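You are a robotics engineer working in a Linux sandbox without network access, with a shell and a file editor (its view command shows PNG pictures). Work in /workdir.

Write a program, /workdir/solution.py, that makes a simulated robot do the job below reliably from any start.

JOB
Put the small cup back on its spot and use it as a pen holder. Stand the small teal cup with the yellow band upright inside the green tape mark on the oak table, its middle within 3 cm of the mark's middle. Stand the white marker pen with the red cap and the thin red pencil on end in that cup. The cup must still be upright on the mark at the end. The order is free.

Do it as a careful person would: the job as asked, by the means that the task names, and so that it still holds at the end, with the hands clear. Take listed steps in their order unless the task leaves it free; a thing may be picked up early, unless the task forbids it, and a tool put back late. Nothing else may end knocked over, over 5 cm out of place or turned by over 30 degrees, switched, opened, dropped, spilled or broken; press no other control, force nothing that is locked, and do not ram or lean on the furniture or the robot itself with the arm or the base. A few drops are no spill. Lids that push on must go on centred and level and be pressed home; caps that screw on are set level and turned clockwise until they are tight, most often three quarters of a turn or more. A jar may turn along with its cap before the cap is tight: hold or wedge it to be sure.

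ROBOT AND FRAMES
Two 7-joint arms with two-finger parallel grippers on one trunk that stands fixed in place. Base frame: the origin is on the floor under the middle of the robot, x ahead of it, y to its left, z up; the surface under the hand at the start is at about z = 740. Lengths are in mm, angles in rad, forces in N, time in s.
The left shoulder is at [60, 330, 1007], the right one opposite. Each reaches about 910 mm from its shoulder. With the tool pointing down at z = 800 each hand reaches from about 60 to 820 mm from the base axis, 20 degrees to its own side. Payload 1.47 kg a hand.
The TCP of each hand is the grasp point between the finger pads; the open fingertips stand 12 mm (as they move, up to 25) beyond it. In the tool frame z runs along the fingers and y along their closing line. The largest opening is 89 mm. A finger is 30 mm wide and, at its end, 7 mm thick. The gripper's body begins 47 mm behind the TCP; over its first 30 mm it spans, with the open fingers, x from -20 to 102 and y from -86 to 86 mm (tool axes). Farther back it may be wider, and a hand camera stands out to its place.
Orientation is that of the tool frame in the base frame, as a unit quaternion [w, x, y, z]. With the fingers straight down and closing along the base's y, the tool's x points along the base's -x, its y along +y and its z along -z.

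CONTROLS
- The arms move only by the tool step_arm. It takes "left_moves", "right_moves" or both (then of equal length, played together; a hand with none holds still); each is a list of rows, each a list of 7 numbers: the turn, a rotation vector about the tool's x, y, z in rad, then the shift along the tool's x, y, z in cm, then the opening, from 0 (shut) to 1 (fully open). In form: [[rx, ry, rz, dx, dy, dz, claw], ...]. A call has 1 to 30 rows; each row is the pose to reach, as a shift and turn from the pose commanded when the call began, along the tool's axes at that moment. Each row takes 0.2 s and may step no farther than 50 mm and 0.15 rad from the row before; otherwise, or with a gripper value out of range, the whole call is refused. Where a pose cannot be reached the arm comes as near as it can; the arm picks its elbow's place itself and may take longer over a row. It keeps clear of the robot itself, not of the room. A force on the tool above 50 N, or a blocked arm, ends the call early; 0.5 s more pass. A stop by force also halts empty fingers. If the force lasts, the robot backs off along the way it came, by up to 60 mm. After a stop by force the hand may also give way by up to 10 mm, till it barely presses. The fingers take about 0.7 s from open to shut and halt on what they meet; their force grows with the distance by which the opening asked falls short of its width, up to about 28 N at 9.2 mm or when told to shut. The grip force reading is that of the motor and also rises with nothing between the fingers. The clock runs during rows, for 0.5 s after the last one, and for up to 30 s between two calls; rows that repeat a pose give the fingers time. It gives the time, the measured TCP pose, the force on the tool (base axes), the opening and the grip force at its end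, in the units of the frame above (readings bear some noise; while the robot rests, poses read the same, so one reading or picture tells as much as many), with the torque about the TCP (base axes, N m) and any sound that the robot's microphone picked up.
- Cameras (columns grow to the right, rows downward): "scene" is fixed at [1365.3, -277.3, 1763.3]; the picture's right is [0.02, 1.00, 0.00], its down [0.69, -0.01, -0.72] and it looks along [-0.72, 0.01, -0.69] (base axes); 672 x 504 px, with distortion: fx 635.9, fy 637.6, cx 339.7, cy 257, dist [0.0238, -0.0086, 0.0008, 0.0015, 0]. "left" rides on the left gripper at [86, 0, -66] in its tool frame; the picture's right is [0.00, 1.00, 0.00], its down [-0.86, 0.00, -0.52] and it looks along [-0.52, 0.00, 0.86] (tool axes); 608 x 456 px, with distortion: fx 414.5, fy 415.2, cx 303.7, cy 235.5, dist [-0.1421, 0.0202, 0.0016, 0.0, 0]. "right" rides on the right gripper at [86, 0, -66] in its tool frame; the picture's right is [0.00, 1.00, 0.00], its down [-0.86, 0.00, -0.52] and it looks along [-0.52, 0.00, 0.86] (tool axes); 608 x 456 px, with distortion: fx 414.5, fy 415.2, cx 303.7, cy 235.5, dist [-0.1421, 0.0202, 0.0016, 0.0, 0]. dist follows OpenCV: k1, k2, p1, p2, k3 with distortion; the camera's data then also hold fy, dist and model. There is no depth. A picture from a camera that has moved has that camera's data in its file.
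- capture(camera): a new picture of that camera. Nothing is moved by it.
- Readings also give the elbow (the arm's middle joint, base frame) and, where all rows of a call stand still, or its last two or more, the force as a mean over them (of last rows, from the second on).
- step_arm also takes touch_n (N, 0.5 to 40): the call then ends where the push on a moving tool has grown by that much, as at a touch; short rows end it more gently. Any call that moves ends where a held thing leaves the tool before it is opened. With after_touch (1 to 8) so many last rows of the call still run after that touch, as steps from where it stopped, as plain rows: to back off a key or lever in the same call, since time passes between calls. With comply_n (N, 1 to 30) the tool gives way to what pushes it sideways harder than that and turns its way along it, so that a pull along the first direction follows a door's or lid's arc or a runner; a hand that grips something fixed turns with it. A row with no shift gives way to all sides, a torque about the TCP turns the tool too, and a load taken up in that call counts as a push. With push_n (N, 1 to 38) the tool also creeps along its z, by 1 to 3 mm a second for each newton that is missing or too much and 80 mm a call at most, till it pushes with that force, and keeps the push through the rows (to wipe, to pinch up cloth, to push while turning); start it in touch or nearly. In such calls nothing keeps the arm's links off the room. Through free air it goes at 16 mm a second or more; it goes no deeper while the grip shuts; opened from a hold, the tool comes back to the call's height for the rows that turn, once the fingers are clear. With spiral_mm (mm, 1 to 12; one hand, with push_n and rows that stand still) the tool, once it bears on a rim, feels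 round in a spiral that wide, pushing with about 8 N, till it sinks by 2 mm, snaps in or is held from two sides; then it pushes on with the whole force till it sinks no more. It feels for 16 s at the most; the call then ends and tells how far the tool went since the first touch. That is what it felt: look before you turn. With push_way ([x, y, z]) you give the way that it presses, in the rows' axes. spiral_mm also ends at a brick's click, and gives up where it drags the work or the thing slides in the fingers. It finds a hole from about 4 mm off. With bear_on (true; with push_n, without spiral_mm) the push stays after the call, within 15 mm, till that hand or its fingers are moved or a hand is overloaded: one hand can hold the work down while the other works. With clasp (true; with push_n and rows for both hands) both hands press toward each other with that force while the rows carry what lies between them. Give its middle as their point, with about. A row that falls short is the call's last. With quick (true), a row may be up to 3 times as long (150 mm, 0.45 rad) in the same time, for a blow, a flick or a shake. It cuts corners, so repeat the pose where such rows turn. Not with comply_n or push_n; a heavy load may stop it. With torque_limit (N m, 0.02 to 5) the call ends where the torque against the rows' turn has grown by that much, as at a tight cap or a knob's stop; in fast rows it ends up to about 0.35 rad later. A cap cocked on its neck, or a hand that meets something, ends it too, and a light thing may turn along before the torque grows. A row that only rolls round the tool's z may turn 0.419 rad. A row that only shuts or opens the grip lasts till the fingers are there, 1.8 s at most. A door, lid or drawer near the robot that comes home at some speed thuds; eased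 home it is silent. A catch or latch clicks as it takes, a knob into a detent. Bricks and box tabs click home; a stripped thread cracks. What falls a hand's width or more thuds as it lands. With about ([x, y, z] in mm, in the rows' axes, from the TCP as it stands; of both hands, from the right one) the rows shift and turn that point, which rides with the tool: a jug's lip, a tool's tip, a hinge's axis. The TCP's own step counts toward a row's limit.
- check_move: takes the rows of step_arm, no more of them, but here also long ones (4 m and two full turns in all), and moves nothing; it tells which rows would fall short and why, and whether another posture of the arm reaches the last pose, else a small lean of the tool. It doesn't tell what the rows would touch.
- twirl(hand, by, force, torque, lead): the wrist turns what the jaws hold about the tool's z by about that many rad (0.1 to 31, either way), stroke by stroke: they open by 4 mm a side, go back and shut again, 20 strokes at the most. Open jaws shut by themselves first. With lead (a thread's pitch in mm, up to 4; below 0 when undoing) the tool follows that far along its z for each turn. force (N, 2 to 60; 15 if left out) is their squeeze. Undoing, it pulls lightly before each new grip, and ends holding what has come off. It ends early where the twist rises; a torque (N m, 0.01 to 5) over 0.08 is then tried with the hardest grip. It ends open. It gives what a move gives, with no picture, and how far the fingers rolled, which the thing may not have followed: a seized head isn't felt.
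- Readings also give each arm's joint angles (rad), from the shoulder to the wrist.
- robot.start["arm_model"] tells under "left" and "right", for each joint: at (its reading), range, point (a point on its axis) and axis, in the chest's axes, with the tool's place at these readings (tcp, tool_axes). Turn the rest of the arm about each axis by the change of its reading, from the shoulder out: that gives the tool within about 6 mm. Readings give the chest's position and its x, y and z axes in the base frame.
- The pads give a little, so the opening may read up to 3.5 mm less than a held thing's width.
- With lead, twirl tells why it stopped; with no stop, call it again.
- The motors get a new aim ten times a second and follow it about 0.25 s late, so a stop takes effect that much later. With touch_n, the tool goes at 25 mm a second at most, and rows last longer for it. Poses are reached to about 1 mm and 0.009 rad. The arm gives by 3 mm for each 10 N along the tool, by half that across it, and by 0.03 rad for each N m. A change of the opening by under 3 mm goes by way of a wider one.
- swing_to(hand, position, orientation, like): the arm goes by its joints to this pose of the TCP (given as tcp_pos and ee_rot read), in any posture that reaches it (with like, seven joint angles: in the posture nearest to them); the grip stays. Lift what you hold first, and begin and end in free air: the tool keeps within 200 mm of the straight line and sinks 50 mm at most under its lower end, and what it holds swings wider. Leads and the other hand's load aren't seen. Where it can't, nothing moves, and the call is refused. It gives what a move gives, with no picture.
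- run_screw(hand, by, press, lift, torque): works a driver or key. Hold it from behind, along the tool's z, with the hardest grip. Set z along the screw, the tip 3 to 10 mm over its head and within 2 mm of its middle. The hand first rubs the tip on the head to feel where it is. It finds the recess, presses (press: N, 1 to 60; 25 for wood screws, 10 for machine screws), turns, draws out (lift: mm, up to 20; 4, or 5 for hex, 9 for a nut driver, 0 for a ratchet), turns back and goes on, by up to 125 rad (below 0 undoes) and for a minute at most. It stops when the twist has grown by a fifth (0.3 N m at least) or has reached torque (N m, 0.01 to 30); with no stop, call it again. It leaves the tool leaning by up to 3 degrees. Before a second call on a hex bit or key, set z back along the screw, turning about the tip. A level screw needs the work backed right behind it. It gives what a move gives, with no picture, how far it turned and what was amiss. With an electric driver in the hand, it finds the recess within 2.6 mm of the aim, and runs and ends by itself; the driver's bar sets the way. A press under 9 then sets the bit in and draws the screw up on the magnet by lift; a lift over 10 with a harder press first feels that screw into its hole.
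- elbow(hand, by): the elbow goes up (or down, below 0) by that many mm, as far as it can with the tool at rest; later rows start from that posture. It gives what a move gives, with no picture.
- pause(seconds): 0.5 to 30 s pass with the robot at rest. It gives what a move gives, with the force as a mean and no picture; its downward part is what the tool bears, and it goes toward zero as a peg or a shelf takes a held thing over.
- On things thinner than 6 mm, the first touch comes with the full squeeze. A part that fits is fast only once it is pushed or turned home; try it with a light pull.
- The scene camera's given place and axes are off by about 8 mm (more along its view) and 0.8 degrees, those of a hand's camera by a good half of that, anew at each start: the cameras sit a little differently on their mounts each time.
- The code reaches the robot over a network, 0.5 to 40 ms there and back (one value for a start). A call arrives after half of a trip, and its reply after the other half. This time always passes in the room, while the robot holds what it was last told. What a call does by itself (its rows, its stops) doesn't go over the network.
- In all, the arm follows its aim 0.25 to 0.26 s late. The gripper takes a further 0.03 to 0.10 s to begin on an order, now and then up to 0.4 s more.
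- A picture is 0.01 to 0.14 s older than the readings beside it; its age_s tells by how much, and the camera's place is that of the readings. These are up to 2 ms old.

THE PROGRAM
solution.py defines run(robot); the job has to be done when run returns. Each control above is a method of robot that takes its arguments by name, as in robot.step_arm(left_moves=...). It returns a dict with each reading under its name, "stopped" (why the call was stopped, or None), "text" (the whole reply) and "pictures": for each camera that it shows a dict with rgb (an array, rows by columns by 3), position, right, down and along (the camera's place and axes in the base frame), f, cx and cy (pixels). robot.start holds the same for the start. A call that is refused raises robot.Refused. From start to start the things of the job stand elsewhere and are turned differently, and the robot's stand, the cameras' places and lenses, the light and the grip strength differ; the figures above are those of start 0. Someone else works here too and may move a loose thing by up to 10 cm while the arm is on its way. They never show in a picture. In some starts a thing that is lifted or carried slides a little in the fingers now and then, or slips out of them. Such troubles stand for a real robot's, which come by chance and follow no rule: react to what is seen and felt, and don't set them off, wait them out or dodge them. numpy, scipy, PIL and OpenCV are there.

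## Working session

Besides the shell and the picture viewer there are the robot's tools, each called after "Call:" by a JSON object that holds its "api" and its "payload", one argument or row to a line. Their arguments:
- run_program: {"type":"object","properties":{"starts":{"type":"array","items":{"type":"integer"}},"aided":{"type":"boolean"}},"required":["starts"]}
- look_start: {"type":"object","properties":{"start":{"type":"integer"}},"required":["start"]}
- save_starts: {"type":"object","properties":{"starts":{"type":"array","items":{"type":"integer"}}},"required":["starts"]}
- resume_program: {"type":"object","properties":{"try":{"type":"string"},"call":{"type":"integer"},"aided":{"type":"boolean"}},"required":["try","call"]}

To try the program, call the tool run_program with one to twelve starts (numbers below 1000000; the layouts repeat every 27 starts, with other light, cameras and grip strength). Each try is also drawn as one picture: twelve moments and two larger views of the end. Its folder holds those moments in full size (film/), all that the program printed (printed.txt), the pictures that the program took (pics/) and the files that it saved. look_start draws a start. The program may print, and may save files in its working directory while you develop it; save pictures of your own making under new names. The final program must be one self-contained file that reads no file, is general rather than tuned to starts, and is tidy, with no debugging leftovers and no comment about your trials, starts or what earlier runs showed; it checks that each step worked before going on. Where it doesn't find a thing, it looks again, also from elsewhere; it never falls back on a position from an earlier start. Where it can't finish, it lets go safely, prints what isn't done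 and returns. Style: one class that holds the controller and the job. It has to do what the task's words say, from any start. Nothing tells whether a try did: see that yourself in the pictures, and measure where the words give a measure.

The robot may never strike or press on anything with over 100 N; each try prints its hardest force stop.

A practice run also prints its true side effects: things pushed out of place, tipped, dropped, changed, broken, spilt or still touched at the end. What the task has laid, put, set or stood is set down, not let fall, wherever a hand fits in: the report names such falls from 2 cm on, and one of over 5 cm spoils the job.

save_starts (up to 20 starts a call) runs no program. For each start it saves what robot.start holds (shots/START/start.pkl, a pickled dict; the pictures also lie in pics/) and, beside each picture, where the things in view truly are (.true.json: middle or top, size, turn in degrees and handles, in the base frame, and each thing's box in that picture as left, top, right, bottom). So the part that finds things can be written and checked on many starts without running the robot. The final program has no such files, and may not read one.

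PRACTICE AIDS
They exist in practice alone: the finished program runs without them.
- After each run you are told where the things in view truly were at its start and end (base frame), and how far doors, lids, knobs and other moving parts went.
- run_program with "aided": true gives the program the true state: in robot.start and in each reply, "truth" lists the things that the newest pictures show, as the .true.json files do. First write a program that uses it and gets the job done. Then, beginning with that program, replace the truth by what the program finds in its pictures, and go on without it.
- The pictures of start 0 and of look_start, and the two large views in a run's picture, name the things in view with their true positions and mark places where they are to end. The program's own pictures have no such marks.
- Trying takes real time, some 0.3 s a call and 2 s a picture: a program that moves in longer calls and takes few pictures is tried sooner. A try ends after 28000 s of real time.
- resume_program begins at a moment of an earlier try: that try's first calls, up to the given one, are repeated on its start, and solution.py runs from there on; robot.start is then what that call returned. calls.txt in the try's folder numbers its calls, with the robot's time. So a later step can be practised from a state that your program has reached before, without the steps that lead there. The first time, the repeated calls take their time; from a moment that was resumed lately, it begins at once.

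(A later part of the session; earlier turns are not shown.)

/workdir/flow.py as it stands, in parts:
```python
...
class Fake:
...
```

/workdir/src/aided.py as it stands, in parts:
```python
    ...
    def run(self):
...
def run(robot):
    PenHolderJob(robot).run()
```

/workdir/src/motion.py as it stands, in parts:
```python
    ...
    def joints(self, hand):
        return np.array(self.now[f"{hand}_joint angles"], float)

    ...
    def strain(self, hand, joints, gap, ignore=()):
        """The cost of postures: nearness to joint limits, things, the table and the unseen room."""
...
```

```bash
cd /workdir && ls && cat src/head.py src/motion.py
```

```text
dev_aided.py
flow.py
kin.py
lib.py
mock.py
mont.py
pics
runs
shots
solution.py
src
start0
summ.py
t1.py
v
"""Stand the small cup on its tape mark and stand the marker pen and the pencil in it.

Lengths are in mm, angles in rad, places in the base frame. The cup and both pens are
cylinders. A cylinder's state is (x, y, z, heading, roll, lean): the middle of its foot,
then its turns about z, x and y. With lean 0 it stands; with lean pi/2 it lies with its
top toward the heading. A grip is the tool's pose in the frame of the thing it holds.
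"""
import itertools

import cv2
import numpy as np
from scipy import ndimage, optimize
from scipy.spatial.transform import Rotation, Slerp

HANDS = ("left", "right")
PENS = ("marker", "pencil")
TABLE = 740.0
LENGTH = {"cup": 81.0, "marker": 135.0, "pencil": 172.0}
RADIUS = {"cup": 33.0, "marker": 9.0, "pencil": 4.0}
CUP_BORE = 30.0
CUP_FLOOR = 4.0
WIDE = 89.0
OPENING = {"cup": WIDE, "marker": 44.0, "pencil": 34.0}
HOVER = 95.0
REST = np.array([0.0, -0.45, 0.0, 2.15, 0.35, 0.7, 0.1])
UP = np.array([0.0, 0.0, 1.0])


class PenHolderJob:
    """Sees the table, plans the arms' ways and does the job step by step."""

    def __init__(self, robot):
        self.robot = robot
        self.now = robot.start
        self.model = robot.start["arm_model"]
        self.aim = {hand: self.tool_pose(hand) for hand in HANDS}
        self.opening = {hand: WIDE for hand in HANDS}
        self.held = None
        self.where = {}
        self.mark = None

    # ---------------------------------------------------------------- geometry

    @staticmethod
    def frames(states):
        """The 4 x 4 poses of cylinder states."""
        states = np.asarray(states, float)
        flat = states.reshape(-1, 6)
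        poses = np.tile(np.eye(4), (len(flat), 1, 1))
        poses[:, :3, :3] = Rotation.from_euler("ZXY", flat[:, 3:]).as_matrix()
        poses[:, :3, 3] = flat[:, :3]
        return poses.reshape(*states.shape[:-1], 4, 4)

    @staticmethod
    def state_of(pose):
        return np.r_[pose[:3, 3], Rotation.from_matrix(pose[:3, :3]).as_euler("ZXY")]

    @staticmethod
    def placed(poses, points):
        """Points given in the frames of poses, in the base frame."""
        return points @ np.swapaxes(poses[..., :3, :3], -1, -2) + poses[..., None, :3, 3]

    @staticmethod
    def shifted(poses, shift):
        poses = np.array(poses)
        poses[..., :3, 3] += shift
        return poses

    def backed_off(self, poses, distance):
        """Tool poses drawn back along the fingers."""
        return self.shifted(poses, -distance * poses[..., :3, 2])

    @staticmethod
    def wrapped(angle):
        return (angle + np.pi) % (2 * np.pi) - np.pi

    @staticmethod
    def combinations(*values):
        return np.stack(np.meshgrid(*values, indexing="ij"), -1).reshape(-1, len(values)).astype(float)

    def axis_points(self, name, states, count):
        return self.placed(self.frames(states), np.linspace(0, LENGTH[name], count)[:, None] * UP)

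    def end_for_end(self, name, state):
        """The state of a lying thing with its other end as the foot."""
        top = self.axis_points(name, state, 2)[1]
        return np.r_[top, self.wrapped(state[3] + np.pi), 0.0, state[5]]

    @staticmethod
    def cylinder_distance(points, foot, top, radius):
        length = np.linalg.norm(top - foot)
        offset = points - (foot + top) / 2
        along = offset @ ((top - foot) / length)
        beyond = np.abs(along) - length / 2
        beside = np.sqrt(np.maximum((offset ** 2).sum(-1) - along ** 2, 0)) - radius
        inside = np.minimum(np.maximum(beyond, beside), 0)
        return np.hypot(np.maximum(beyond, 0), np.maximum(beside, 0)) + inside

    # -------------------------------------------------------------- kinematics

    def tool_pose(self, hand):
        pose = np.eye(4)
        pose[:3, :3] = Rotation.from_quat(np.roll(self.now[f"{hand}_ee_rot"], -1)).as_matrix()
        pose[:3, 3] = self.now[f"{hand}_tcp_pos"]
        return pose

    def joints(self, hand):
        return np.array(self.now[f"{hand}_joint angles"], float)

    def forward(self, hand, joints):
        """Tool poses, joint places and joint axes for rows of joint angles."""
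        model = self.model[hand]
        turn = np.tile(np.eye(3), (len(joints), 1, 1))
        shift = np.array(self.robot.start["chest position"], float)
        places, axes = [], []
        for point, axis, angle in zip(np.array(model["point"]), np.array(model["axis"]), (joints - model["at"]).T):
            places.append(turn @ point + shift)
            axes.append(turn @ axis)
            turn = turn @ Rotation.from_rotvec(angle[:, None] * axis).as_matrix()
            shift = places[-1] - turn @ point
        poses = np.tile(np.eye(4), (len(joints), 1, 1))
        poses[:, :3, :3] = turn @ np.transpose(model["tool_axes"])
        poses[:, :3, 3] = turn @ np.array(model["tcp"]) + shift
        return poses, np.stack(places, 1), np.stack(axes, 1)

    def track(self, hand, joints, goals, rounds, free=1.0):
        """Bring the tool to goals by the least joint motion, as the arm does; also tells the miss."""
        lever = 300.0
        for remaining in range(rounds, -1, -1):
            poses, places, axes = self.forward(hand, joints)
            turn = goals[:, :3, :3] @ np.swapaxes(poses[:, :3, :3], 1, 2)
            sine = (turn - np.swapaxes(turn, 1, 2))[:, [2, 0, 1], [1, 2, 0]] / 2
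            size = np.linalg.norm(sine, axis=1) + 1e-9
            angle = np.arctan2(size, (np.trace(turn, axis1=1, axis2=2) - 1) / 2)
            error = np.c_[goals[:, :3, 3] - poses[:, :3, 3], lever * sine * (angle / size)[:, None]]
            if not remaining:
                break
            slopes = np.concatenate([np.cross(axes, poses[:, None, :3, 3] - places), lever * axes], 2) * free
            square = np.swapaxes(slopes, 1, 2) @ slopes + 100 * np.eye(6)
            step = (slopes @ np.linalg.solve(square, error[..., None]))[..., 0]
            joints = joints + step / np.maximum(1, np.abs(step).max(1, keepdims=True) / 0.5)
        return joints, np.linalg.norm(error, axis=1)

    def postures(self, hand, goals):
        """Postures that reach tool poses, with several places of the elbow: goal numbers and joints."""
        choices = self.combinations(range(len(goals)), (-1.0, -0.5, 0.0, 0.5), (1.0, -0.6))
        index = choices[:, 0].astype(int)
        wrist = self.backed_off(goals, 247.0)[index, :2, 3] - self.model[hand]["point"][0][:2]
        bearing = np.arctan2(wrist[:, 1], wrist[:, 0]) * self.model[hand]["axis"][0][2]
        joints = np.tile([0.0, 0.5, 0.0, 1.8, 0.0, 0.0, 0.0], (len(index), 1))
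        joints[:, 0] = bearing - 0.7 * choices[:, 1]
        joints[:, [2, 5]] = choices[:, 1:]
        joints, miss = self.track(hand, joints, goals[index], 24, free=(np.arange(7) != 2)[:, None])
        index, joints = index[miss < 1], self.wrapped(joints[miss < 1])
        distinct = np.unique(np.c_[index, joints.round(1)], axis=0, return_index=True)[1]
        return index[distinct], joints[distinct]

    def rehearse(self, hand, joints, paths):
        """The postures that the arm would go through along paths of tool poses, and if it keeps to them."""
        passed, keeps = [], np.ones(len(joints), bool)
        for goals in np.swapaxes(paths, 0, 1):
            joints, miss = self.track(hand, joints, goals, 3)
            passed.append(joints)
            keeps &= miss < 3
        return np.stack(passed, 1), keeps

    # --------------------------------------------------------------- clearance

    @staticmethod
    def finger_reach(gap):
        """How far the fingertips stand beyond the TCP at an opening."""
        return 25.2 - 0.0024 * (gap - 16) ** 2

    def hand_balls(self, gap):
        """Balls (x, y, z, radius) that cover the hand, in the tool frame; the first eight are the pads."""
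        tip, sides = self.finger_reach(gap), (-1, 1)
        balls = [(x, s * (gap / 2 + 5), tip - z, 7) for x in (-9, 9) for z in (6, 20) for s in sides]
        for s in sides:
            balls += [(0, s * (gap / 2 + 8), tip - z, 15) for z in (34, 52)]
            balls += [(0, s * (47 + 0.36 * gap), -38 - 0.29 * gap, 11), (0, s * (29 + 0.45 * gap), -28 - 0.2 * gap, 11)]
            balls += [(x, s * 40, -58, 14) for x in (-10, 18)] + [(4, s * 22, -76, 32), (2, s * 16, -110, 37)]
        balls += [(0, 0, z, 44) for z in (-150, -190, -230, -265)]
        return np.array(balls + [(-42, 0, -97, 27), (93, 0, -79, 23), (60, 0, -106, 14)], float)

    def room_at(self, points, ignore):
        """How far points are from whatever stands on the table."""
        room = self.clutter_distance(points)
        for name, state in self.where.items():
            if name not in ignore:
                room = np.minimum(room, self.cylinder_distance(points, *self.axis_points(name, state, 2), RADIUS[name]))
        return room

    def robot_parts(self, hand):
        """Cylinders round the parts of the robot that this hand could meet."""
        other = HANDS[hand == "left"]
        poses, places, _ = self.forward(other, self.joints(other)[None])
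        shoulder, elbow, wrist = places[0, [0, 3, 4]]
        parts = [(top - 300 * UP, top + 70 * UP, 75) for top in (shoulder, shoulder * [1, -1, 1])]
        gripper = self.placed(poses[0], np.array([[20, 0, 25], [20, 0, -300]]))
        return parts + [(shoulder, elbow + 60 * UP, 105), (elbow, wrist, 85), (*gripper, 95)]

    @staticmethod
    def shortage(have, need, want):
        """0 where there is as much as wanted, 1 where just what is needed, endless below that."""
        return np.where(have < need, np.inf, np.clip((want - have) / (want - need), 0, 1) ** 2)

    def strain(self, hand, joints, gap, ignore=()):
        """The cost of postures: nearness to joint limits, things, the table and the unseen room."""
        shape, joints = joints.shape[:-1], joints.reshape(-1, 7)
        poses, places, axes = self.forward(hand, joints)
        low, high = np.transpose(self.model[hand]["range"])
        low[3], high[5] = 0.45, 2.5  # the stretched elbow; the hand folded against the forearm
        cost = 3 * self.shortage(np.minimum(joints - low, high - joints), 0.15, 0.6).sum(1)

        shoulder, elbow, wrist = places[:, 0], places[:, 3], places[:, 4]
        links = [a + t * (b - a) for a, b in ((shoulder, elbow), (elbow, wrist)) for t in (0.4, 0.7)]
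        links += [elbow + s * axes[:, 3] for s in (-55, 55)] + [wrist + s * axes[:, 5] for s in (-40, 40)]
        balls = self.hand_balls(gap)
        points = np.concatenate([np.stack(links, 1), self.placed(poses, balls[:, :3])], 1)
        radii = np.r_[np.full(len(links), 50.0), balls[:, 3]]
        arm, pads = len(links), len(links) + 8

        room = self.room_at(points, ignore) - radii
        height = points[..., 2] - TABLE - radii
        cost += 4 * self.shortage(room[:, arm:].min(1), 1, 20)
        cost += 2 * self.shortage(height[:, pads:].min(1), 4, 16)
        cost += 4 * self.shortage(np.minimum(room, height)[:, :arm].min(1), 8, 50)
        for part in self.robot_parts(hand):
            cost += self.shortage((self.cylinder_distance(points, *part) - radii)[:, 2:].min(1), 10, 50)
        # Off the table nothing is known of the room, so there the arm keeps within its shoulder's width.
        outboard = np.minimum(np.abs(points[..., 1]) - np.abs(shoulder[:, None, 1]),
                              np.linalg.norm((points - shoulder[:, None])[..., :2], axis=2) - 85)
        astray = np.minimum(outboard, self.table_distance(points)) + radii
        cost += 4 * self.shortage(-astray[:, :arm].max(1), -85, -25)
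        cost += 2 * self.shortage(-astray[:, arm:].max(1), -110, -20)
        return cost.reshape(shape)

    # ---------------------------------------------------------------- planning

    def grips(self, name):
        """The ways to hold a thing near its top, and the cost of each."""
        grips, costs = [], []
        slants = {"cup": (0, 25, 45, 60, 75), "marker": (90, 75, 60, 50), "pencil": (90, 80, 70)}[name]
        for slant, flip in itertools.product(np.radians(slants), (0.0, np.pi)):
            sine, cosine = np.sin(slant), np.cos(slant)
            if name == "cup":
                level, depth, cost = LENGTH[name] - 20, 3.0, slant
            else:
                level = LENGTH[name] - (24 if name == "marker" else 32)
                depth = (25 * sine + 13 * cosine + 1 - RADIUS[name]) / sine
                cost = 25 * cosine ** 2 / RADIUS[name]
            pose = self.frames([-depth * sine, 0, level + depth * cosine, 0, 0, np.pi - slant])
            grips.append(pose @ self.frames([0, 0, 0, flip, 0, 0]))
            costs.append(cost)
        return np.array(grips), np.array(costs)

    def stances(self, name):
        """The states that all describe a thing as it stands or lies now."""
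        state = self.where[name]
        if state[5] < 1:
            return self.combinations(*state[:3], np.radians(np.arange(-180, 180, 20)), 0, 0)
        ends = [state] if name == "cup" else [state, self.end_for_end(name, state)]
        rolls = (0.0,) if name == "pencil" else (0.0, -0.15, 0.15)
        return np.array([[*end[:4], roll, end[5]] for end in ends for roll in rolls])

    def load_of(self, name):
        """The thing and whatever travels with it."""
        return [name] + [pen for pen in PENS if name == "cup" and self.in_cup(pen)]

    def load_room(self, name, states):
        """The room round a carried thing."""
        if name == "cup":
            ring = np.linspace(0, 2 * np.pi, 8, endpoint=False)
            points, radius = np.array([(25 * np.cos(a), 25 * np.sin(a), z) for a in ring for z in (8, 40, 73)]), 10
        else:
            points, radius = np.linspace(0, LENGTH[name], 12)[:, None] * UP, RADIUS[name]
        return self.room_at(self.placed(self.frames(states), points), self.load_of(name)).min(-1) - radius

    def picks(self, name, hand):
        """The better ways for a hand to take a thing: its state, the grip, the hovering posture, the cost."""
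        stances, (grips, grip_costs) = self.stances(name), self.grips(name)
        stance, grip = self.combinations(range(len(stances)), range(len(grips))).astype(int).T
        tools = self.frames(stances[stance]) @ grips[grip]
        index, joints = self.postures(hand, tools)
        if not len(index):
            return None
        stance, grip = stance[index], grip[index]
        ways = np.stack([self.backed_off(tools[index], d) for d in np.linspace(0, HOVER, 4)], 1)
        passed, keeps = self.rehearse(hand, joints, ways)
        cost = np.where(keeps, self.strain(hand, passed, OPENING[name], [name]).max(1), np.inf)
        cost += grip_costs[grip] + 10 * np.abs(stances[stance, 4]) + 0.15 * np.abs(joints[:, [2, 4, 6]]).sum(1)
        order = np.argsort(cost)[:np.isfinite(cost).sum()]
        best = np.concatenate([order[grip[order] == g][:6] for g in range(len(grips))])
< truncated 8 characters >return (stances[stance[best]], grips[grip[best]], passed[best, -1], cost[best]) if len(best) else None

    def routes(self, name, starts, goals, lifts, entry, steps):
        """States along which a thing is lifted, carried low, turned, raised to entry above its goal and lowered."""
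        share = np.linspace(0, 1, steps)
        early, late = np.minimum(share / 0.7, 1), np.clip((share - 0.35) / 0.65, 0, 1)
        way = starts[:, None] + np.stack([share, share, share, early, early, late], 1) * (goals - starts)[:, None]
        held_at = 0.8 * LENGTH[name] * self.frames(way)[..., :2, 2]
        way[..., :2] += held_at[:, :1] + share[:, None] * (held_at[:, -1:] - held_at[:, :1]) - held_at
        first = np.maximum(starts[:, 2], TABLE + lifts)
        last = np.maximum(goals[:, 2] + entry, TABLE + lifts)
        way[..., 2] = first[:, None] + np.minimum(late / 0.6, 1) * (last - first)[:, None]
        return np.concatenate([starts[:, None], way, (way[:, -1:] + goals[:, None]) / 2, goals[:, None]], 1)

    def plan_carry(self, name, hand, picks, target):
        """The best pick and its route to one of the target's states: cost, pick number, route; or None."""
        (starts, grips, joints, pick_costs), (goals, goal_costs, entry) = picks, target
        pick, goal, winding = self.combinations(range(len(starts)), range(len(goals)), (-1, 0, 1)).astype(int).T
        turn = self.wrapped(goals[goal, 3] - starts[pick, 3]) + 2 * np.pi * winding
        ends = goals[goal]
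        ends[:, 3] = starts[pick, 3] + turn
        cost = pick_costs[pick] + goal_costs[goal] + 0.3 * np.abs(turn)
        wrists = self.backed_off(self.frames(ends) @ grips[pick], 247.0)[:, :2, 3]
        cost[(np.abs(turn) > 4.4) | (np.linalg.norm(wrists - self.model[hand]["point"][0][:2], axis=1) > 725)] = np.inf

        def tried(rows, lifts, steps):
            ways = self.routes(name, starts[pick[rows]], ends[rows], lifts, entry, steps)
            passed, keeps = self.rehearse(hand, joints[pick[rows]], self.frames(ways) @ grips[pick[rows], None])
            return ways, passed, np.where(keeps, cost[rows], np.inf)

        load, gap = self.load_of(name), OPENING[name]
        rows = np.argsort(cost)[:max(1, min(3000, np.isfinite(cost).sum()))]
        _, passed, rough = tried(rows, 40.0, 7)
        rough += self.strain(hand, passed[:, [-3, -1]], gap, load).max(1)
        rows = rows[np.argsort(rough)[:60]]
        lifts = np.tile([36.0, 70.0, 115.0, 170.0], len(rows))
        rows = np.repeat(rows, 4)
        ways, passed, total = tried(rows, lifts, 24)
        total += self.strain(hand, passed[:, 1:], gap, load).max(1) + lifts / 60
        total += 3 * self.shortage(self.load_room(name, ways[:, 2:-2]).min(1), 2, 18)
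        best = np.argmin(total)
        return (total[best], pick[rows[best]], ways[best]) if np.isfinite(total[best]) else None

    def plan(self, name, target):
        """The hand, the thing's state, the grip and the hovering posture that best bring it to a target."""
        plans = []
        for hand in HANDS:
            picks = self.picks(name, hand)
            carry = picks and self.plan_carry(name, hand, picks, target)
            if carry:
                plans.append((carry[0], hand, *(part[carry[1]] for part in picks[:3])))
        return min(plans, key=lambda plan: plan[0])[1:] if plans else None

    def target_mark(self, name):
        """A target is: the states in which a thing may end, their costs, and the height to come down from."""
        goals = self.combinations(*self.mark, TABLE, np.radians(np.arange(-180, 180, 20)), 0, 0)
        return goals, self.shortage(self.load_room(name, goals), 0, 10), 30.0

    def target_cup(self, name):
        """For each heading, the place on the cup's floor with most room for a pen that leans a little."""
        cup, entry, spread = self.where["cup"], LENGTH["cup"] + 22, np.arange(-21, 22, 3)
        headings = np.radians(np.arange(-180, 180, 15))
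        goals = self.combinations(cup[0] + spread, cup[1] + spread, TABLE + CUP_FLOOR, headings, 0, 0.14)
        line = self.placed(self.frames(goals), np.linspace(0, LENGTH["cup"], 8)[:, None] * UP)
        room = CUP_BORE - np.linalg.norm(line[..., :2] - cup[:2], axis=2).max(1)
        for pen in PENS:
            if pen != name and self.in_cup(pen):
                fall = line[:, :1] + np.linspace(0, entry, 16)[:, None] * UP
                swept = np.concatenate([self.axis_points(name, goals, 24), fall], 1)
                apart = self.cylinder_distance(swept, *self.axis_points(pen, self.where[pen], 2), RADIUS[pen])
                room = np.minimum(room, apart.min(1))
        room = room.reshape(-1, len(headings)) - RADIUS[name]
        best = room.argmax(0) * len(headings) + np.arange(len(headings))
        return goals[best], 12 * self.shortage(room.max(0), -6, 12), entry

    def target_aside(self, name):
        """Free places between the arms, away from the mark."""
        lying = name != "cup"
        goals = self.combinations(np.arange(380, 700, 60), np.arange(-240, 241, 60), TABLE + lying * RADIUS[name],
                                  np.radians(np.arange(-180, 180, 45)), 0, lying * np.pi / 2)
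        line = self.axis_points(name, goals, 5)
        room = np.min([self.load_room(name, goals), -self.table_distance(line).max(1) - RADIUS[name],
                       np.linalg.norm(line[..., :2] - self.mark, axis=2).min(1) - 60], 0)
        costs = 4 * self.shortage(room, 20, 90) + np.linalg.norm(line[:, 2, :2] - (520, 0), axis=1) / 100
        best = np.argsort(costs)[:60]
        return goals[best], costs[best], 30.0

    # ------------------------------------------------------------------ moving

    def swing(self, hand, goal):
        """Take the empty hand to a posture by its joints, over a higher way if the direct one isn't clear."""
        start = self.joints(hand)
        if np.abs(goal - start).max() < 0.08:
            return
        ends = np.array([start, goal])
        poses = self.forward(hand, ends)[0]
        ways = [[start, goal]]
        for height in (90, 180):
            raised = self.track(hand, ends, self.shifted(self.backed_off(poses, 30), height * UP), 8)[0]
            ways += [[start, raised[0], goal], [start, raised[1], goal], [start, *raised, goal]]
        ways.append([start, REST, goal])
        costs = []
        for way in ways:
            passed = np.concatenate([np.linspace(a, b, 24) for a, b in zip(way, way[1:])])
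            strains = self.strain(hand, passed[2:], self.opening[hand])
            costs.append(np.minimum(strains, 30).max() + np.isinf(strains).sum() + 0.7 * len(way))
        if min(costs) > 30 and np.isfinite(self.strain(hand, start, self.opening[hand])):
            raise RuntimeError(f"the {hand} arm has no clear way")
        way = ways[int(np.argmin(costs))]
        for a, b in zip(way, way[1:]):
            stops = np.linspace(a, b, 2 + int(np.abs(b - a)[:6].max() / 1.3))[1:]
            for joints, pose in zip(stops, self.forward(hand, stops)[0]):
                quaternion = np.roll(Rotation.from_matrix(pose[:3, :3]).as_quat(), 1)
                self.now = self.robot.swing_to(hand=hand, position=pose[:3, 3].tolist(),
                                               orientation=quaternion.tolist(), like=joints.tolist())
                self.aim[hand] = self.tool_pose(hand) if self.now["stopped"] else pose
                if self.now["stopped"]:
                    raise RuntimeError(self.now["stopped"])

    def move(self, hand, poses, speed=120.0, touch=None):
        """Lead the tool through poses. With touch, stop at that force and tell whether it was met."""
        poses = np.array([self.aim[hand], *poses])
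        turns = Rotation.from_matrix(poses[:, :3, :3])
        legs = np.maximum(np.linalg.norm(np.diff(poses[:, :3, 3], axis=0), axis=1) / (0.2 * speed),
                          (turns[:-1].inv() * turns[1:]).magnitude() / 0.1)
        marks = np.r_[0, np.cumsum(legs + 1e-6)]
        times = np.linspace(0, marks[-1], int(marks[-1]) + 2)[1:]
        path = np.tile(np.eye(4), (len(times), 1, 1))
        path[:, :3, :3] = Slerp(marks, turns)(times).as_matrix()
        path[:, :3, 3] = np.transpose([np.interp(times, marks, values) for values in poses[:, :3, 3].T])
        for part in np.array_split(path, (len(path) + 29) // 30):
            steps = np.linalg.inv(self.aim[hand]) @ part
            rows = np.c_[Rotation.from_matrix(steps[:, :3, :3]).as_rotvec(), steps[:, :3, 3] / 10,
                         np.full(len(part), self.opening[hand] / WIDE)]
            self.now = self.robot.step_arm(**{f"{hand}_moves": rows.tolist()}, **({"touch_n": touch} if touch else {}))
            reached = self.tool_pose(hand)
            short = np.linalg.norm((reached - part[-1])[:3] * [150, 150, 150, 1]) > 12
            self.aim[hand] = reached if short or self.now["stopped"] else part[-1]
            if self.held and not self.grips_it(hand, self.held[0]):
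                name, self.held = self.held[0], None
                raise RuntimeError(f"the {name} has left the fingers")
            if self.now["stopped"] and touch:
                return True
            if self.now["stopped"] or short:
                raise RuntimeError(self.now["stopped"] or f"the {hand} hand fell short of its way")
        return False

    def set_fingers(self, hand, gap, rows=1):
        gaps = np.linspace(self.now[f"{hand}_finger_gap"], gap, rows + 1)[1:].clip(0, WIDE)
        self.opening[hand] = gap
        self.now = self.robot.step_arm(**{f"{hand}_moves": [[0.0] * 6 + [float(g / WIDE)] for g in (*gaps, gap)]})

    def grips_it(self, hand, name):
        return 1.5 * RADIUS[name] - 4 < self.now[f"{hand}_finger_gap"] < 2 * RADIUS[name] + 8

    # ----------------------------------------------------------------- the job

    def on_mark(self):
        cup = self.where.get("cup")
        return cup is not None and self.mark is not None and cup[5] < 1 and np.linalg.norm(cup[:2] - self.mark) < 18

    def in_cup(self, pen):
        return pen in self.where and self.where[pen][5] < 1

    def follow_stance(self, name, stance):
        """The stance after a new look at the thing, or None if the thing is no longer about there."""
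        state = self.where.get(name)
        if state is None or abs(state[5] - stance[5]) > 0.5:
            return None
        if stance[5] < 1:
            options = [np.r_[state[:3], stance[3:]]]
        else:
            options = [np.r_[end[:4], stance[4:]] for end in (state, self.end_for_end(name, state))]
        for option in options:
            moved = self.axis_points(name, option, 2) - self.axis_points(name, stance, 2)
            if np.linalg.norm(moved, axis=1).max() < 22:
                return option
        return None

    def take(self, name, hand, stance, grip, hover):
        """Come down on a thing, looking at it on the way, and grip it."""
        self.swing(hand, hover)
        for distance in (50.0 if name == "cup" else 25.0, None):
            self.look_closely(name, hand)
            stance = self.follow_stance(name, stance)
            if stance is None:
                raise RuntimeError(f"the {name} is no longer where it was")
            tool = self.frames(stance) @ grip
            if distance:
                self.opening[hand] = OPENING[name]
                self.move(hand, [self.backed_off(tool, distance)], speed=80)
        if name == "cup":
            self.move(hand, [self.backed_off(tool, 48)])
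            if self.move(hand, [tool], speed=25, touch=4):
                raise RuntimeError("the fingers met something on their way round the cup")
        else:
            self.move(hand, [self.shifted(tool, 20 * UP)])
            if not self.move(hand, [self.shifted(tool, 5 * UP)], speed=25, touch=3):
                self.move(hand, [self.shifted(tool, -6 * UP)], speed=7, touch=3)
            if self.aim[hand][2, 3] > tool[2, 3] + 4.5 + 30 * abs(stance[4]):
                raise RuntimeError(f"the fingers met something above the table at the {name}")
            growth = self.finger_reach(2 * RADIUS[name]) - self.finger_reach(OPENING[name])
            self.move(hand, [self.shifted(self.aim[hand], (growth + 0.7) * UP)])
        self.set_fingers(hand, 0.0, rows=5)
        if not self.grips_it(hand, name):
            raise RuntimeError(f"the fingers missed the {name}")
        grip = np.linalg.inv(self.frames(stance)) @ self.aim[hand]
        grip[1, 3] = 0.0
        self.held = (name, hand, grip)

    def held_state(self):
        _, hand, grip = self.held
        return self.state_of(self.aim[hand] @ np.linalg.inv(grip))

    def carry(self, target):
        """Carry the held thing to above the target, until a look shows it there; gives its state to be."""
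        name, hand, _ = self.held
        for _ in range(5):
            grip, state = self.held[2], self.held_state()
            plan = self.plan_carry(name, hand, (state[None], grip[None], self.joints(hand)[None], np.zeros(1)), target(name))
            if not plan:
                raise RuntimeError(f"there is no clear way for the {name}")
            route = plan[2]
            self.move(hand, self.frames(route[1:-2]) @ grip, speed=110)
            if target != self.target_cup:
                return route[-1]
            cup = self.where["cup"]
            self.look_at_load()
            if np.linalg.norm(self.where["cup"][:2] - cup[:2]) < 8 and np.linalg.norm(self.held_state()[:3] - route[-3, :3]) < 12:
                return route[-1] + np.r_[self.where["cup"][:2] - cup[:2], 0, 0, 0, 0]
        raise RuntimeError(f"the {name} doesn't stay above the cup")

    def lower(self, goal):
        """Lower the held thing until it bears on what is below; tells how far above the goal that was."""
        name, hand, grip = self.held
        tool = self.frames(goal) @ grip
        self.move(hand, [self.shifted(tool, (self.held_state()[2] - goal[2]) * UP)], speed=60)
        if not self.move(hand, [self.shifted(tool, 12 * UP)], speed=25, touch=2):
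            self.move(hand, [self.shifted(tool, -14 * UP)], speed=8, touch=2)
        return self.aim[hand][2, 3] - tool[2, 3]

    def let_go(self):
        (name, hand, _), state = self.held, self.held_state()
        self.held, self.where[name] = None, state
        self.set_fingers(hand, OPENING[name], rows=5)
        self.move(hand, [self.backed_off(self.aim[hand], 70)], speed=80)

    def bring(self, name, target):
        """Take a thing and set it down at the target, or aside if no hand can get it there at once."""
        plan = self.plan(name, target(name))
        if not plan:
            target = self.target_aside
            plan = self.plan(name, target(name))
        if not plan:
            raise RuntimeError(f"no hand can get at the {name}")
        self.take(name, *plan)
        height = self.lower(self.carry(target))
        print('lowered',name,height)
        self.let_go()
```

```bash
cd /workdir && cat src/aided.py src/logwrap.py flow.py lib.py mock.py
```

```text
    def note(self, reply):
        for x in reply.get('truth', []): self.T[x['name']] = x
    def from_truth(self):
        for c in ('scene',): self.note(self.robot.capture(camera=c))
        self.set_truth()
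    def set_truth(self):
        T=self.T
        self.mark=np.array(T['green tape mark']['top'][:2])
        for n,k in (('cup','small cup'),('marker','marker pen'),('pencil','pencil')):
            if self.held and self.held[0]==n: continue
            c=np.array(T[k]['centre']); a=np.radians(T[k]['yaw'])
            if n=='cup': self.where[n]=np.r_[c[:2],TABLE,0,0,0]
            elif c[2]<765: self.where[n]=np.r_[c[:2]-LENGTH[n]/2*np.array([np.cos(a),np.sin(a)]),TABLE+RADIUS[n],a,0,np.pi/2]
        s=1 if T['green tape mark']['yaw']>0 else -1
        P=lambda x,y,z: np.r_[self.mark+s*np.array([x-617,y-195]),z]
        self.solids=[(P(264,169,740),P(264,169,885),50),(P(472,-153,783),P(388,-112,771),46),(P(388,-112,768),P(300,-68,760),30),(P(310,-530,740),P(310,-530,830),45)]
        self.tab=np.sort([P(200,-1170,0)[:2],P(950,325,0)[:2]],0)
    def clutter_distance(self,p): return np.min([self.cylinder_distance(p,*s) for s in self.solids],0)
    def table_distance(self,p): return np.maximum(self.tab[0]-p[...,:2],p[...,:2]-self.tab[1]).max(-1)
    def look_closely(self,name,hand):
        self.note(self.robot.capture(camera=hand)); self.set_truth()
    def look_at_load(self):
        for h in HANDS: self.note(self.robot.capture(camera=h))
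        self.from_truth()
    def rests(self): self.rest={h:REST for h in HANDS}
    def run(self):
        self.T={}; self.note(self.robot.start); self.set_truth(); self.rests()
        for h in HANDS: self.swing(h,self.rest[h])
        for attempt in range(8):
            try:
                for h in HANDS:
                    if self.opening[h]<WIDE: self.set_fingers(h,WIDE)
                    self.swing(h,self.rest[h])
                self.look_at_load()
                if not self.on_mark(): self.bring('cup',self.target_mark)
                elif not self.in_cup('marker'): self.bring('marker',self.target_cup)
                elif not self.in_cup('pencil'): self.bring('pencil',self.target_cup)
                else: print('done'); return
            except (RuntimeError,self.robot.Refused) as e:
                print('TROUBLE',self.now['t'],e)
                if self.held: return
                self.look_at_load()
                for h in HANDS:
                    if self.aim[h][2,3]<850: self.move(h,[self.backed_off(self.aim[h],70)])


def run(robot):
    PenHolderJob(robot).run()


_run = run
def run(robot):
    import pickle, time
    log=[('start',{},robot.start)]
    class Proxy:
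        def __getattr__(self,k):
            v=getattr(robot,k)
            if k in('start','Refused'): return v
            def f(**a):
                r=v(**a); log.append((k,a,r)); return r
            return f
    t=time.time()
    try: _run(Proxy())
    finally:
        pickle.dump(log,open('log.pkl','wb')); print('real',round(time.time()-t),'cpu',round(time.process_time()))
"""Kinematic stand-in for the robot: checks whole motion flows and the room to the pole."""
from mock import *
class Fake:
    class Refused(Exception): pass
    def __init__(s,start,T=None):
        s.start=load(start); s.T=T or truth(start); s.start['truth']=list(s.T.values())
        s.j=S.PenHolderJob(s); s.q={h:s.j.joints(h) for h in S.HANDS}; s.gap={h:89 for h in S.HANDS}; s.t=0; s.pole=1e9; s.lim=9; s.dev=0; s.sink=0
        m=s.T['green tape mark']; k=1 if m['yaw']>0 else -1; s.P=np.array(m['top'][:2])+k*np.array([380,45])
    def watch(s,h,qs):
        j=s.j; poses,pl,ax=j.forward(h,qs); sh,el,wr=pl[:,0],pl[:,3],pl[:,4]
        L=[a+t*(b-a) for a,b in((sh,el),(el,wr)) for t in (.2,.4,.6,.8)]+[el+k*ax[:,3] for k in(-55,55)]+[sh+.7*(el-sh)-40*ax[:,3]]+[wr+k*ax[:,5] for k in(-40,40)]
        B=j.hand_balls(s.gap[h]); pts=np.concatenate([np.stack(L,1),j.placed(poses,B[:,:3])],1); r=np.r_[np.full(len(L),50),B[:,3]]
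        s.pole=min(s.pole,(j.cylinder_distance(pts,np.r_[s.P,0],np.r_[s.P,1205],11)-r).min())
        lo,hi=np.transpose(j.model[h]['range']); s.lim=min(s.lim,np.minimum(qs-lo,hi-qs)[3:].min(initial=9))
        return poses
    def reply(s,stopped=None):
        r={'stopped':stopped,'t':round(s.t,1)}
        for h in S.HANDS:
            p=s.j.forward(h,s.q[h][None])[0][0]
            r[h+'_tcp_pos']=p[:3,3]; r[h+'_ee_rot']=np.roll(Rot.from_matrix(p[:3,:3]).as_quat(),1); r[h+'_joint angles']=s.q[h]; r[h+'_finger_gap']=s.gap[h]; r[h+'_ft_force']=[0,0,0]
        return r
    def capture(s,camera): return {'truth':list(s.T.values())}
    def swing_to(s,hand,position,orientation,like):
        p=s.watch(hand,np.linspace(s.q[hand],like,20))[:,:3,3]; d=p[-1]-p[0]
        u=np.clip((p-p[0])@d/(d@d+1e-9),0,1); s.dev=max(s.dev,np.linalg.norm(p-p[0]-u[:,None]*d,axis=1).max()); s.sink=max(s.sink,min(p[0,2],p[-1,2])-p[:,2].min())
        s.t+=np.abs(s.q[hand]-like).max()/.85+.7; s.q[hand]=np.array(like); return s.reply()
    def step_arm(s,touch_n=None,**k):
        j=s.j
        for key,rows in k.items():
            h=key[:-6]; p0=j.forward(h,s.q[h][None])[0][0]; qs=[]
            for row in rows:
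                d=np.eye(4); d[:3,:3]=Rot.from_rotvec(row[:3]).as_matrix(); d[:3,3]=np.array(row[3:6])*10
                s.q[h]=j.track(h,s.q[h][None],(p0@d)[None],3)[0][0]; qs.append(s.q[h]); s.t+=.2
            s.watch(h,np.array(qs)); s.gap[h]=rows[-1][6]*89; s.t+=.5
            N={'cup':'small cup','marker':'marker pen','pencil':'pencil'}
            if s.gap[h]<1:
                n=j.held[0] if j.held else s.taking; s.gap[h]=2*S.RADIUS[n]
            if j.held:
                st=j.held_state(); x=s.T[N[j.held[0]]]; x['centre']=j.axis_points(j.held[0],st,3)[1]; x['yaw']=np.degrees(st[3])
        return s.reply()
def flow(start,T=None):
    f=Fake(start,T); t=time.time(); take=f.j.take; seq=[]
    def tk(name,hand,*a): f.taking=name; seq.append(name[0]+hand[0].upper()); return take(name,hand,*a)
    f.j.take=tk
    import io,contextlib; o=io.StringIO()
    with contextlib.redirect_stdout(o): f.j.run()
    out=[l for l in o.getvalue().splitlines() if not l.startswith('lowered')]
    print(start,' '.join(seq),'t',round(f.t),'pole',round(f.pole),'lim',round(f.lim,2),'dev',round(f.dev),'sink',round(f.sink),'cpu',round(time.time()-t),out[:2],flush=True)
    return f,out
if __name__=='__main__':
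    j=job(0); p=j.forward('left',S.REST[None])[0][0]; print(p,p@[86,0,-66,1],p@[-.517,0,.856,0])
    for s in map(int,sys.argv[1:]): flow(s)
import pickle,json,numpy as np,cv2
def load(s): return pickle.load(open(f'shots/{s}/start.pkl','rb'))
def truth(s):
    T={}
    for c in ('scene','left','right'):
        for x in json.load(open(f'shots/{s}/pics/000_{c}.true.json'))['things']: T[x['name']]=x
    return T
def ray(p,uv):
    K=np.array([[p['f'],0,p['cx']],[0,p.get('fy',p['f']),p['cy']],[0,0,1.]])
    n=cv2.undistortPoints(np.array(uv,float).reshape(-1,1,2),K,np.array(p['dist'],float)).reshape(-1,2)
    R=np.array([p['right'],p['down'],p['along']])
    d=np.c_[n,np.ones(len(n))]@R
    return d/np.linalg.norm(d,axis=1,keepdims=True)
def tri(os,ds):
    A=sum(np.eye(3)-np.outer(d,d) for d in ds); b=sum((np.eye(3)-np.outer(d,d))@o for o,d in zip(os,ds))
    x=np.linalg.solve(A,b); return x,[round(float(np.linalg.norm(np.cross(x-o,d))),1) for o,d in zip(os,ds)]
import numpy as np, sys, time, copy
from lib import *
import dev_aided as S
from scipy.spatial.transform import Rotation as Rot
np.set_printoptions(precision=2,suppress=True,linewidth=200)
class R0:
    class Refused(Exception): pass
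def job(s,T=None):
    r=R0(); r.start=load(s); j=S.PenHolderJob(r); j.T=T or truth(s); j.set_truth(); j.rests(); j.now=dict(j.now)
    for h in S.HANDS: j.now[h+'_joint angles']=j.rest[h]
    return j
def go(j,verbose=True):
    ok=[]
    for name,tg in (('cup',j.target_mark),('marker',j.target_cup),('pencil',j.target_cup)):
        t=time.time(); res=[]
        for h in S.HANDS:
            p=j.picks(name,h); c=p and j.plan_carry(name,h,p,tg(name))
            if c: res.append((c[0],h,p,c))
        ok.append(bool(res))
        if not res:
            if verbose: print('   ',name,'NO PLAN')
            if name=='cup': j.where['cup']=np.r_[j.mark,740,0,0,0]
            continue
        cost,h,p,c=min(res,key=lambda r:r[0]); g=p[1][c[1]]; route=c[2]
        qs,k=j.rehearse(h,p[2][c[1]][None],(j.frames(route)@g)[None]); el=j.forward(h,qs[0])[1][:,3]
        if verbose: print('   ',name,[round(r[0],1) for r in res],h,'slant',round(np.degrees(np.arccos(-g[2,2]))),'camtop',g[2,0]>0,'roll',route[0,4],'lift',route[1,2]-740,'head',np.degrees(route[[0,-1],3]).round(),'q',qs[0,0],qs[0,-1],'elb',np.abs(el[:,1]).max().round(),'t',round(time.time()-t,1))
        j.where[name]=route[-1]+([0,0,0,0,0,.17] if name!='cup' else 0)
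    return ok
if __name__=='__main__':
    for s in map(int,sys.argv[1:]):
        j=job(s); print(s,j.rest['left'],j.forward('left',j.rest['left'][None])[0][0,:3,3]) if s==0 else print(s); go(j)
```

```bash
cd /workdir && export OMP_NUM_THREADS=1 && cat src/head.py src/motion.py src/aided.py > dev_aided.py && cat > t2.py <<'E'
from flow import *
def parts(j,hand,q,gap):
    rec=[]; orig=j.shortage
    def sh(have,need,want): rec.append(np.round(np.min(have,axis=tuple(range(1,np.ndim(have)))) if np.ndim(have)>1 else have,2)); return orig(have,need,want)
    j.shortage=sh; c=j.strain(hand,q,gap); del j.shortage
    return np.c_[np.array(rec).T,c]
f=Fake(int(sys.argv[1])); j=f.j; sw=j.swing
def swing(h,goal):
    try: sw(h,goal)
    except RuntimeError:
        print(h,j.joints(h),goal); print(parts(j,h,np.linspace(j.joints(h),goal,24),j.opening[h])); sys.exit()
j.swing=swing; j.run()
E
python t2.py 1; python t2.py 2
```

```text
Traceback (most recent call last):
  File "/workdir/t2.py", line 12, in <module>
    j.swing=swing; j.run()
                   ~~~~~^^
  File "/workdir/dev_aided.py", line 588, in run
    if not self.on_mark(): self.bring('cup',self.target_mark)
                           ~~~~~~~~~~^^^^^^^^^^^^^^^^^^^^^^^^
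  File "/workdir/dev_aided.py", line 549, in bring
    self.take(name, *plan)
    ~~~~~~~~~^^^^^^^^^^^^^
  File "/workdir/dev_aided.py", line 497, in take
    self.set_fingers(hand, 0.0, rows=5)
    ~~~~~~~~~~~~~~~~^^^^^^^^^^^^^^^^^^^
  File "/workdir/dev_aided.py", line 444, in set_fingers
    self.now = self.robot.step_arm(**{f"{hand}_moves": [[0.0] * 6 + [float(g / WIDE)] for g in (*gaps, gap)]})
               ~~~~~~~~~~~~~~~~~~~^^^^^^^^^^^^^^^^^^^^^^^^^^^^^^^^^^^^^^^^^^^^^^^^^^^^^^^^^^^^^^^^^^^^^^^^^^^^
  File "/workdir/flow.py", line 37, in step_arm
    n=j.held[0] if j.held else s.taking; s.gap[h]=2*S.RADIUS[n]
                               ^^^^^^^^
AttributeError: 'Fake' object has no attribute 'taking'
Traceback (most recent call last):
  File "/workdir/t2.py", line 12, in <module>
    j.swing=swing; j.run()
                   ~~~~~^^
  File "/workdir/dev_aided.py", line 588, in run
    if not self.on_mark(): self.bring('cup',self.target_mark)
                           ~~~~~~~~~~^^^^^^^^^^^^^^^^^^^^^^^^
  File "/workdir/dev_aided.py", line 549, in bring
    self.take(name, *plan)
    ~~~~~~~~~^^^^^^^^^^^^^
  File "/workdir/dev_aided.py", line 497, in take
    self.set_fingers(hand, 0.0, rows=5)
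    ~~~~~~~~~~~~~~~~^^^^^^^^^^^^^^^^^^^
  File "/workdir/dev_aided.py", line 444, in set_fingers
    self.now = self.robot.step_arm(**{f"{hand}_moves": [[0.0] * 6 + [float(g / WIDE)] for g in (*gaps, gap)]})
               ~~~~~~~~~~~~~~~~~~~^^^^^^^^^^^^^^^^^^^^^^^^^^^^^^^^^^^^^^^^^^^^^^^^^^^^^^^^^^^^^^^^^^^^^^^^^^^^
  File "/workdir/flow.py", line 37, in step_arm
    n=j.held[0] if j.held else s.taking; s.gap[h]=2*S.RADIUS[n]
                               ^^^^^^^^
AttributeError: 'Fake' object has no attribute 'taking'
```

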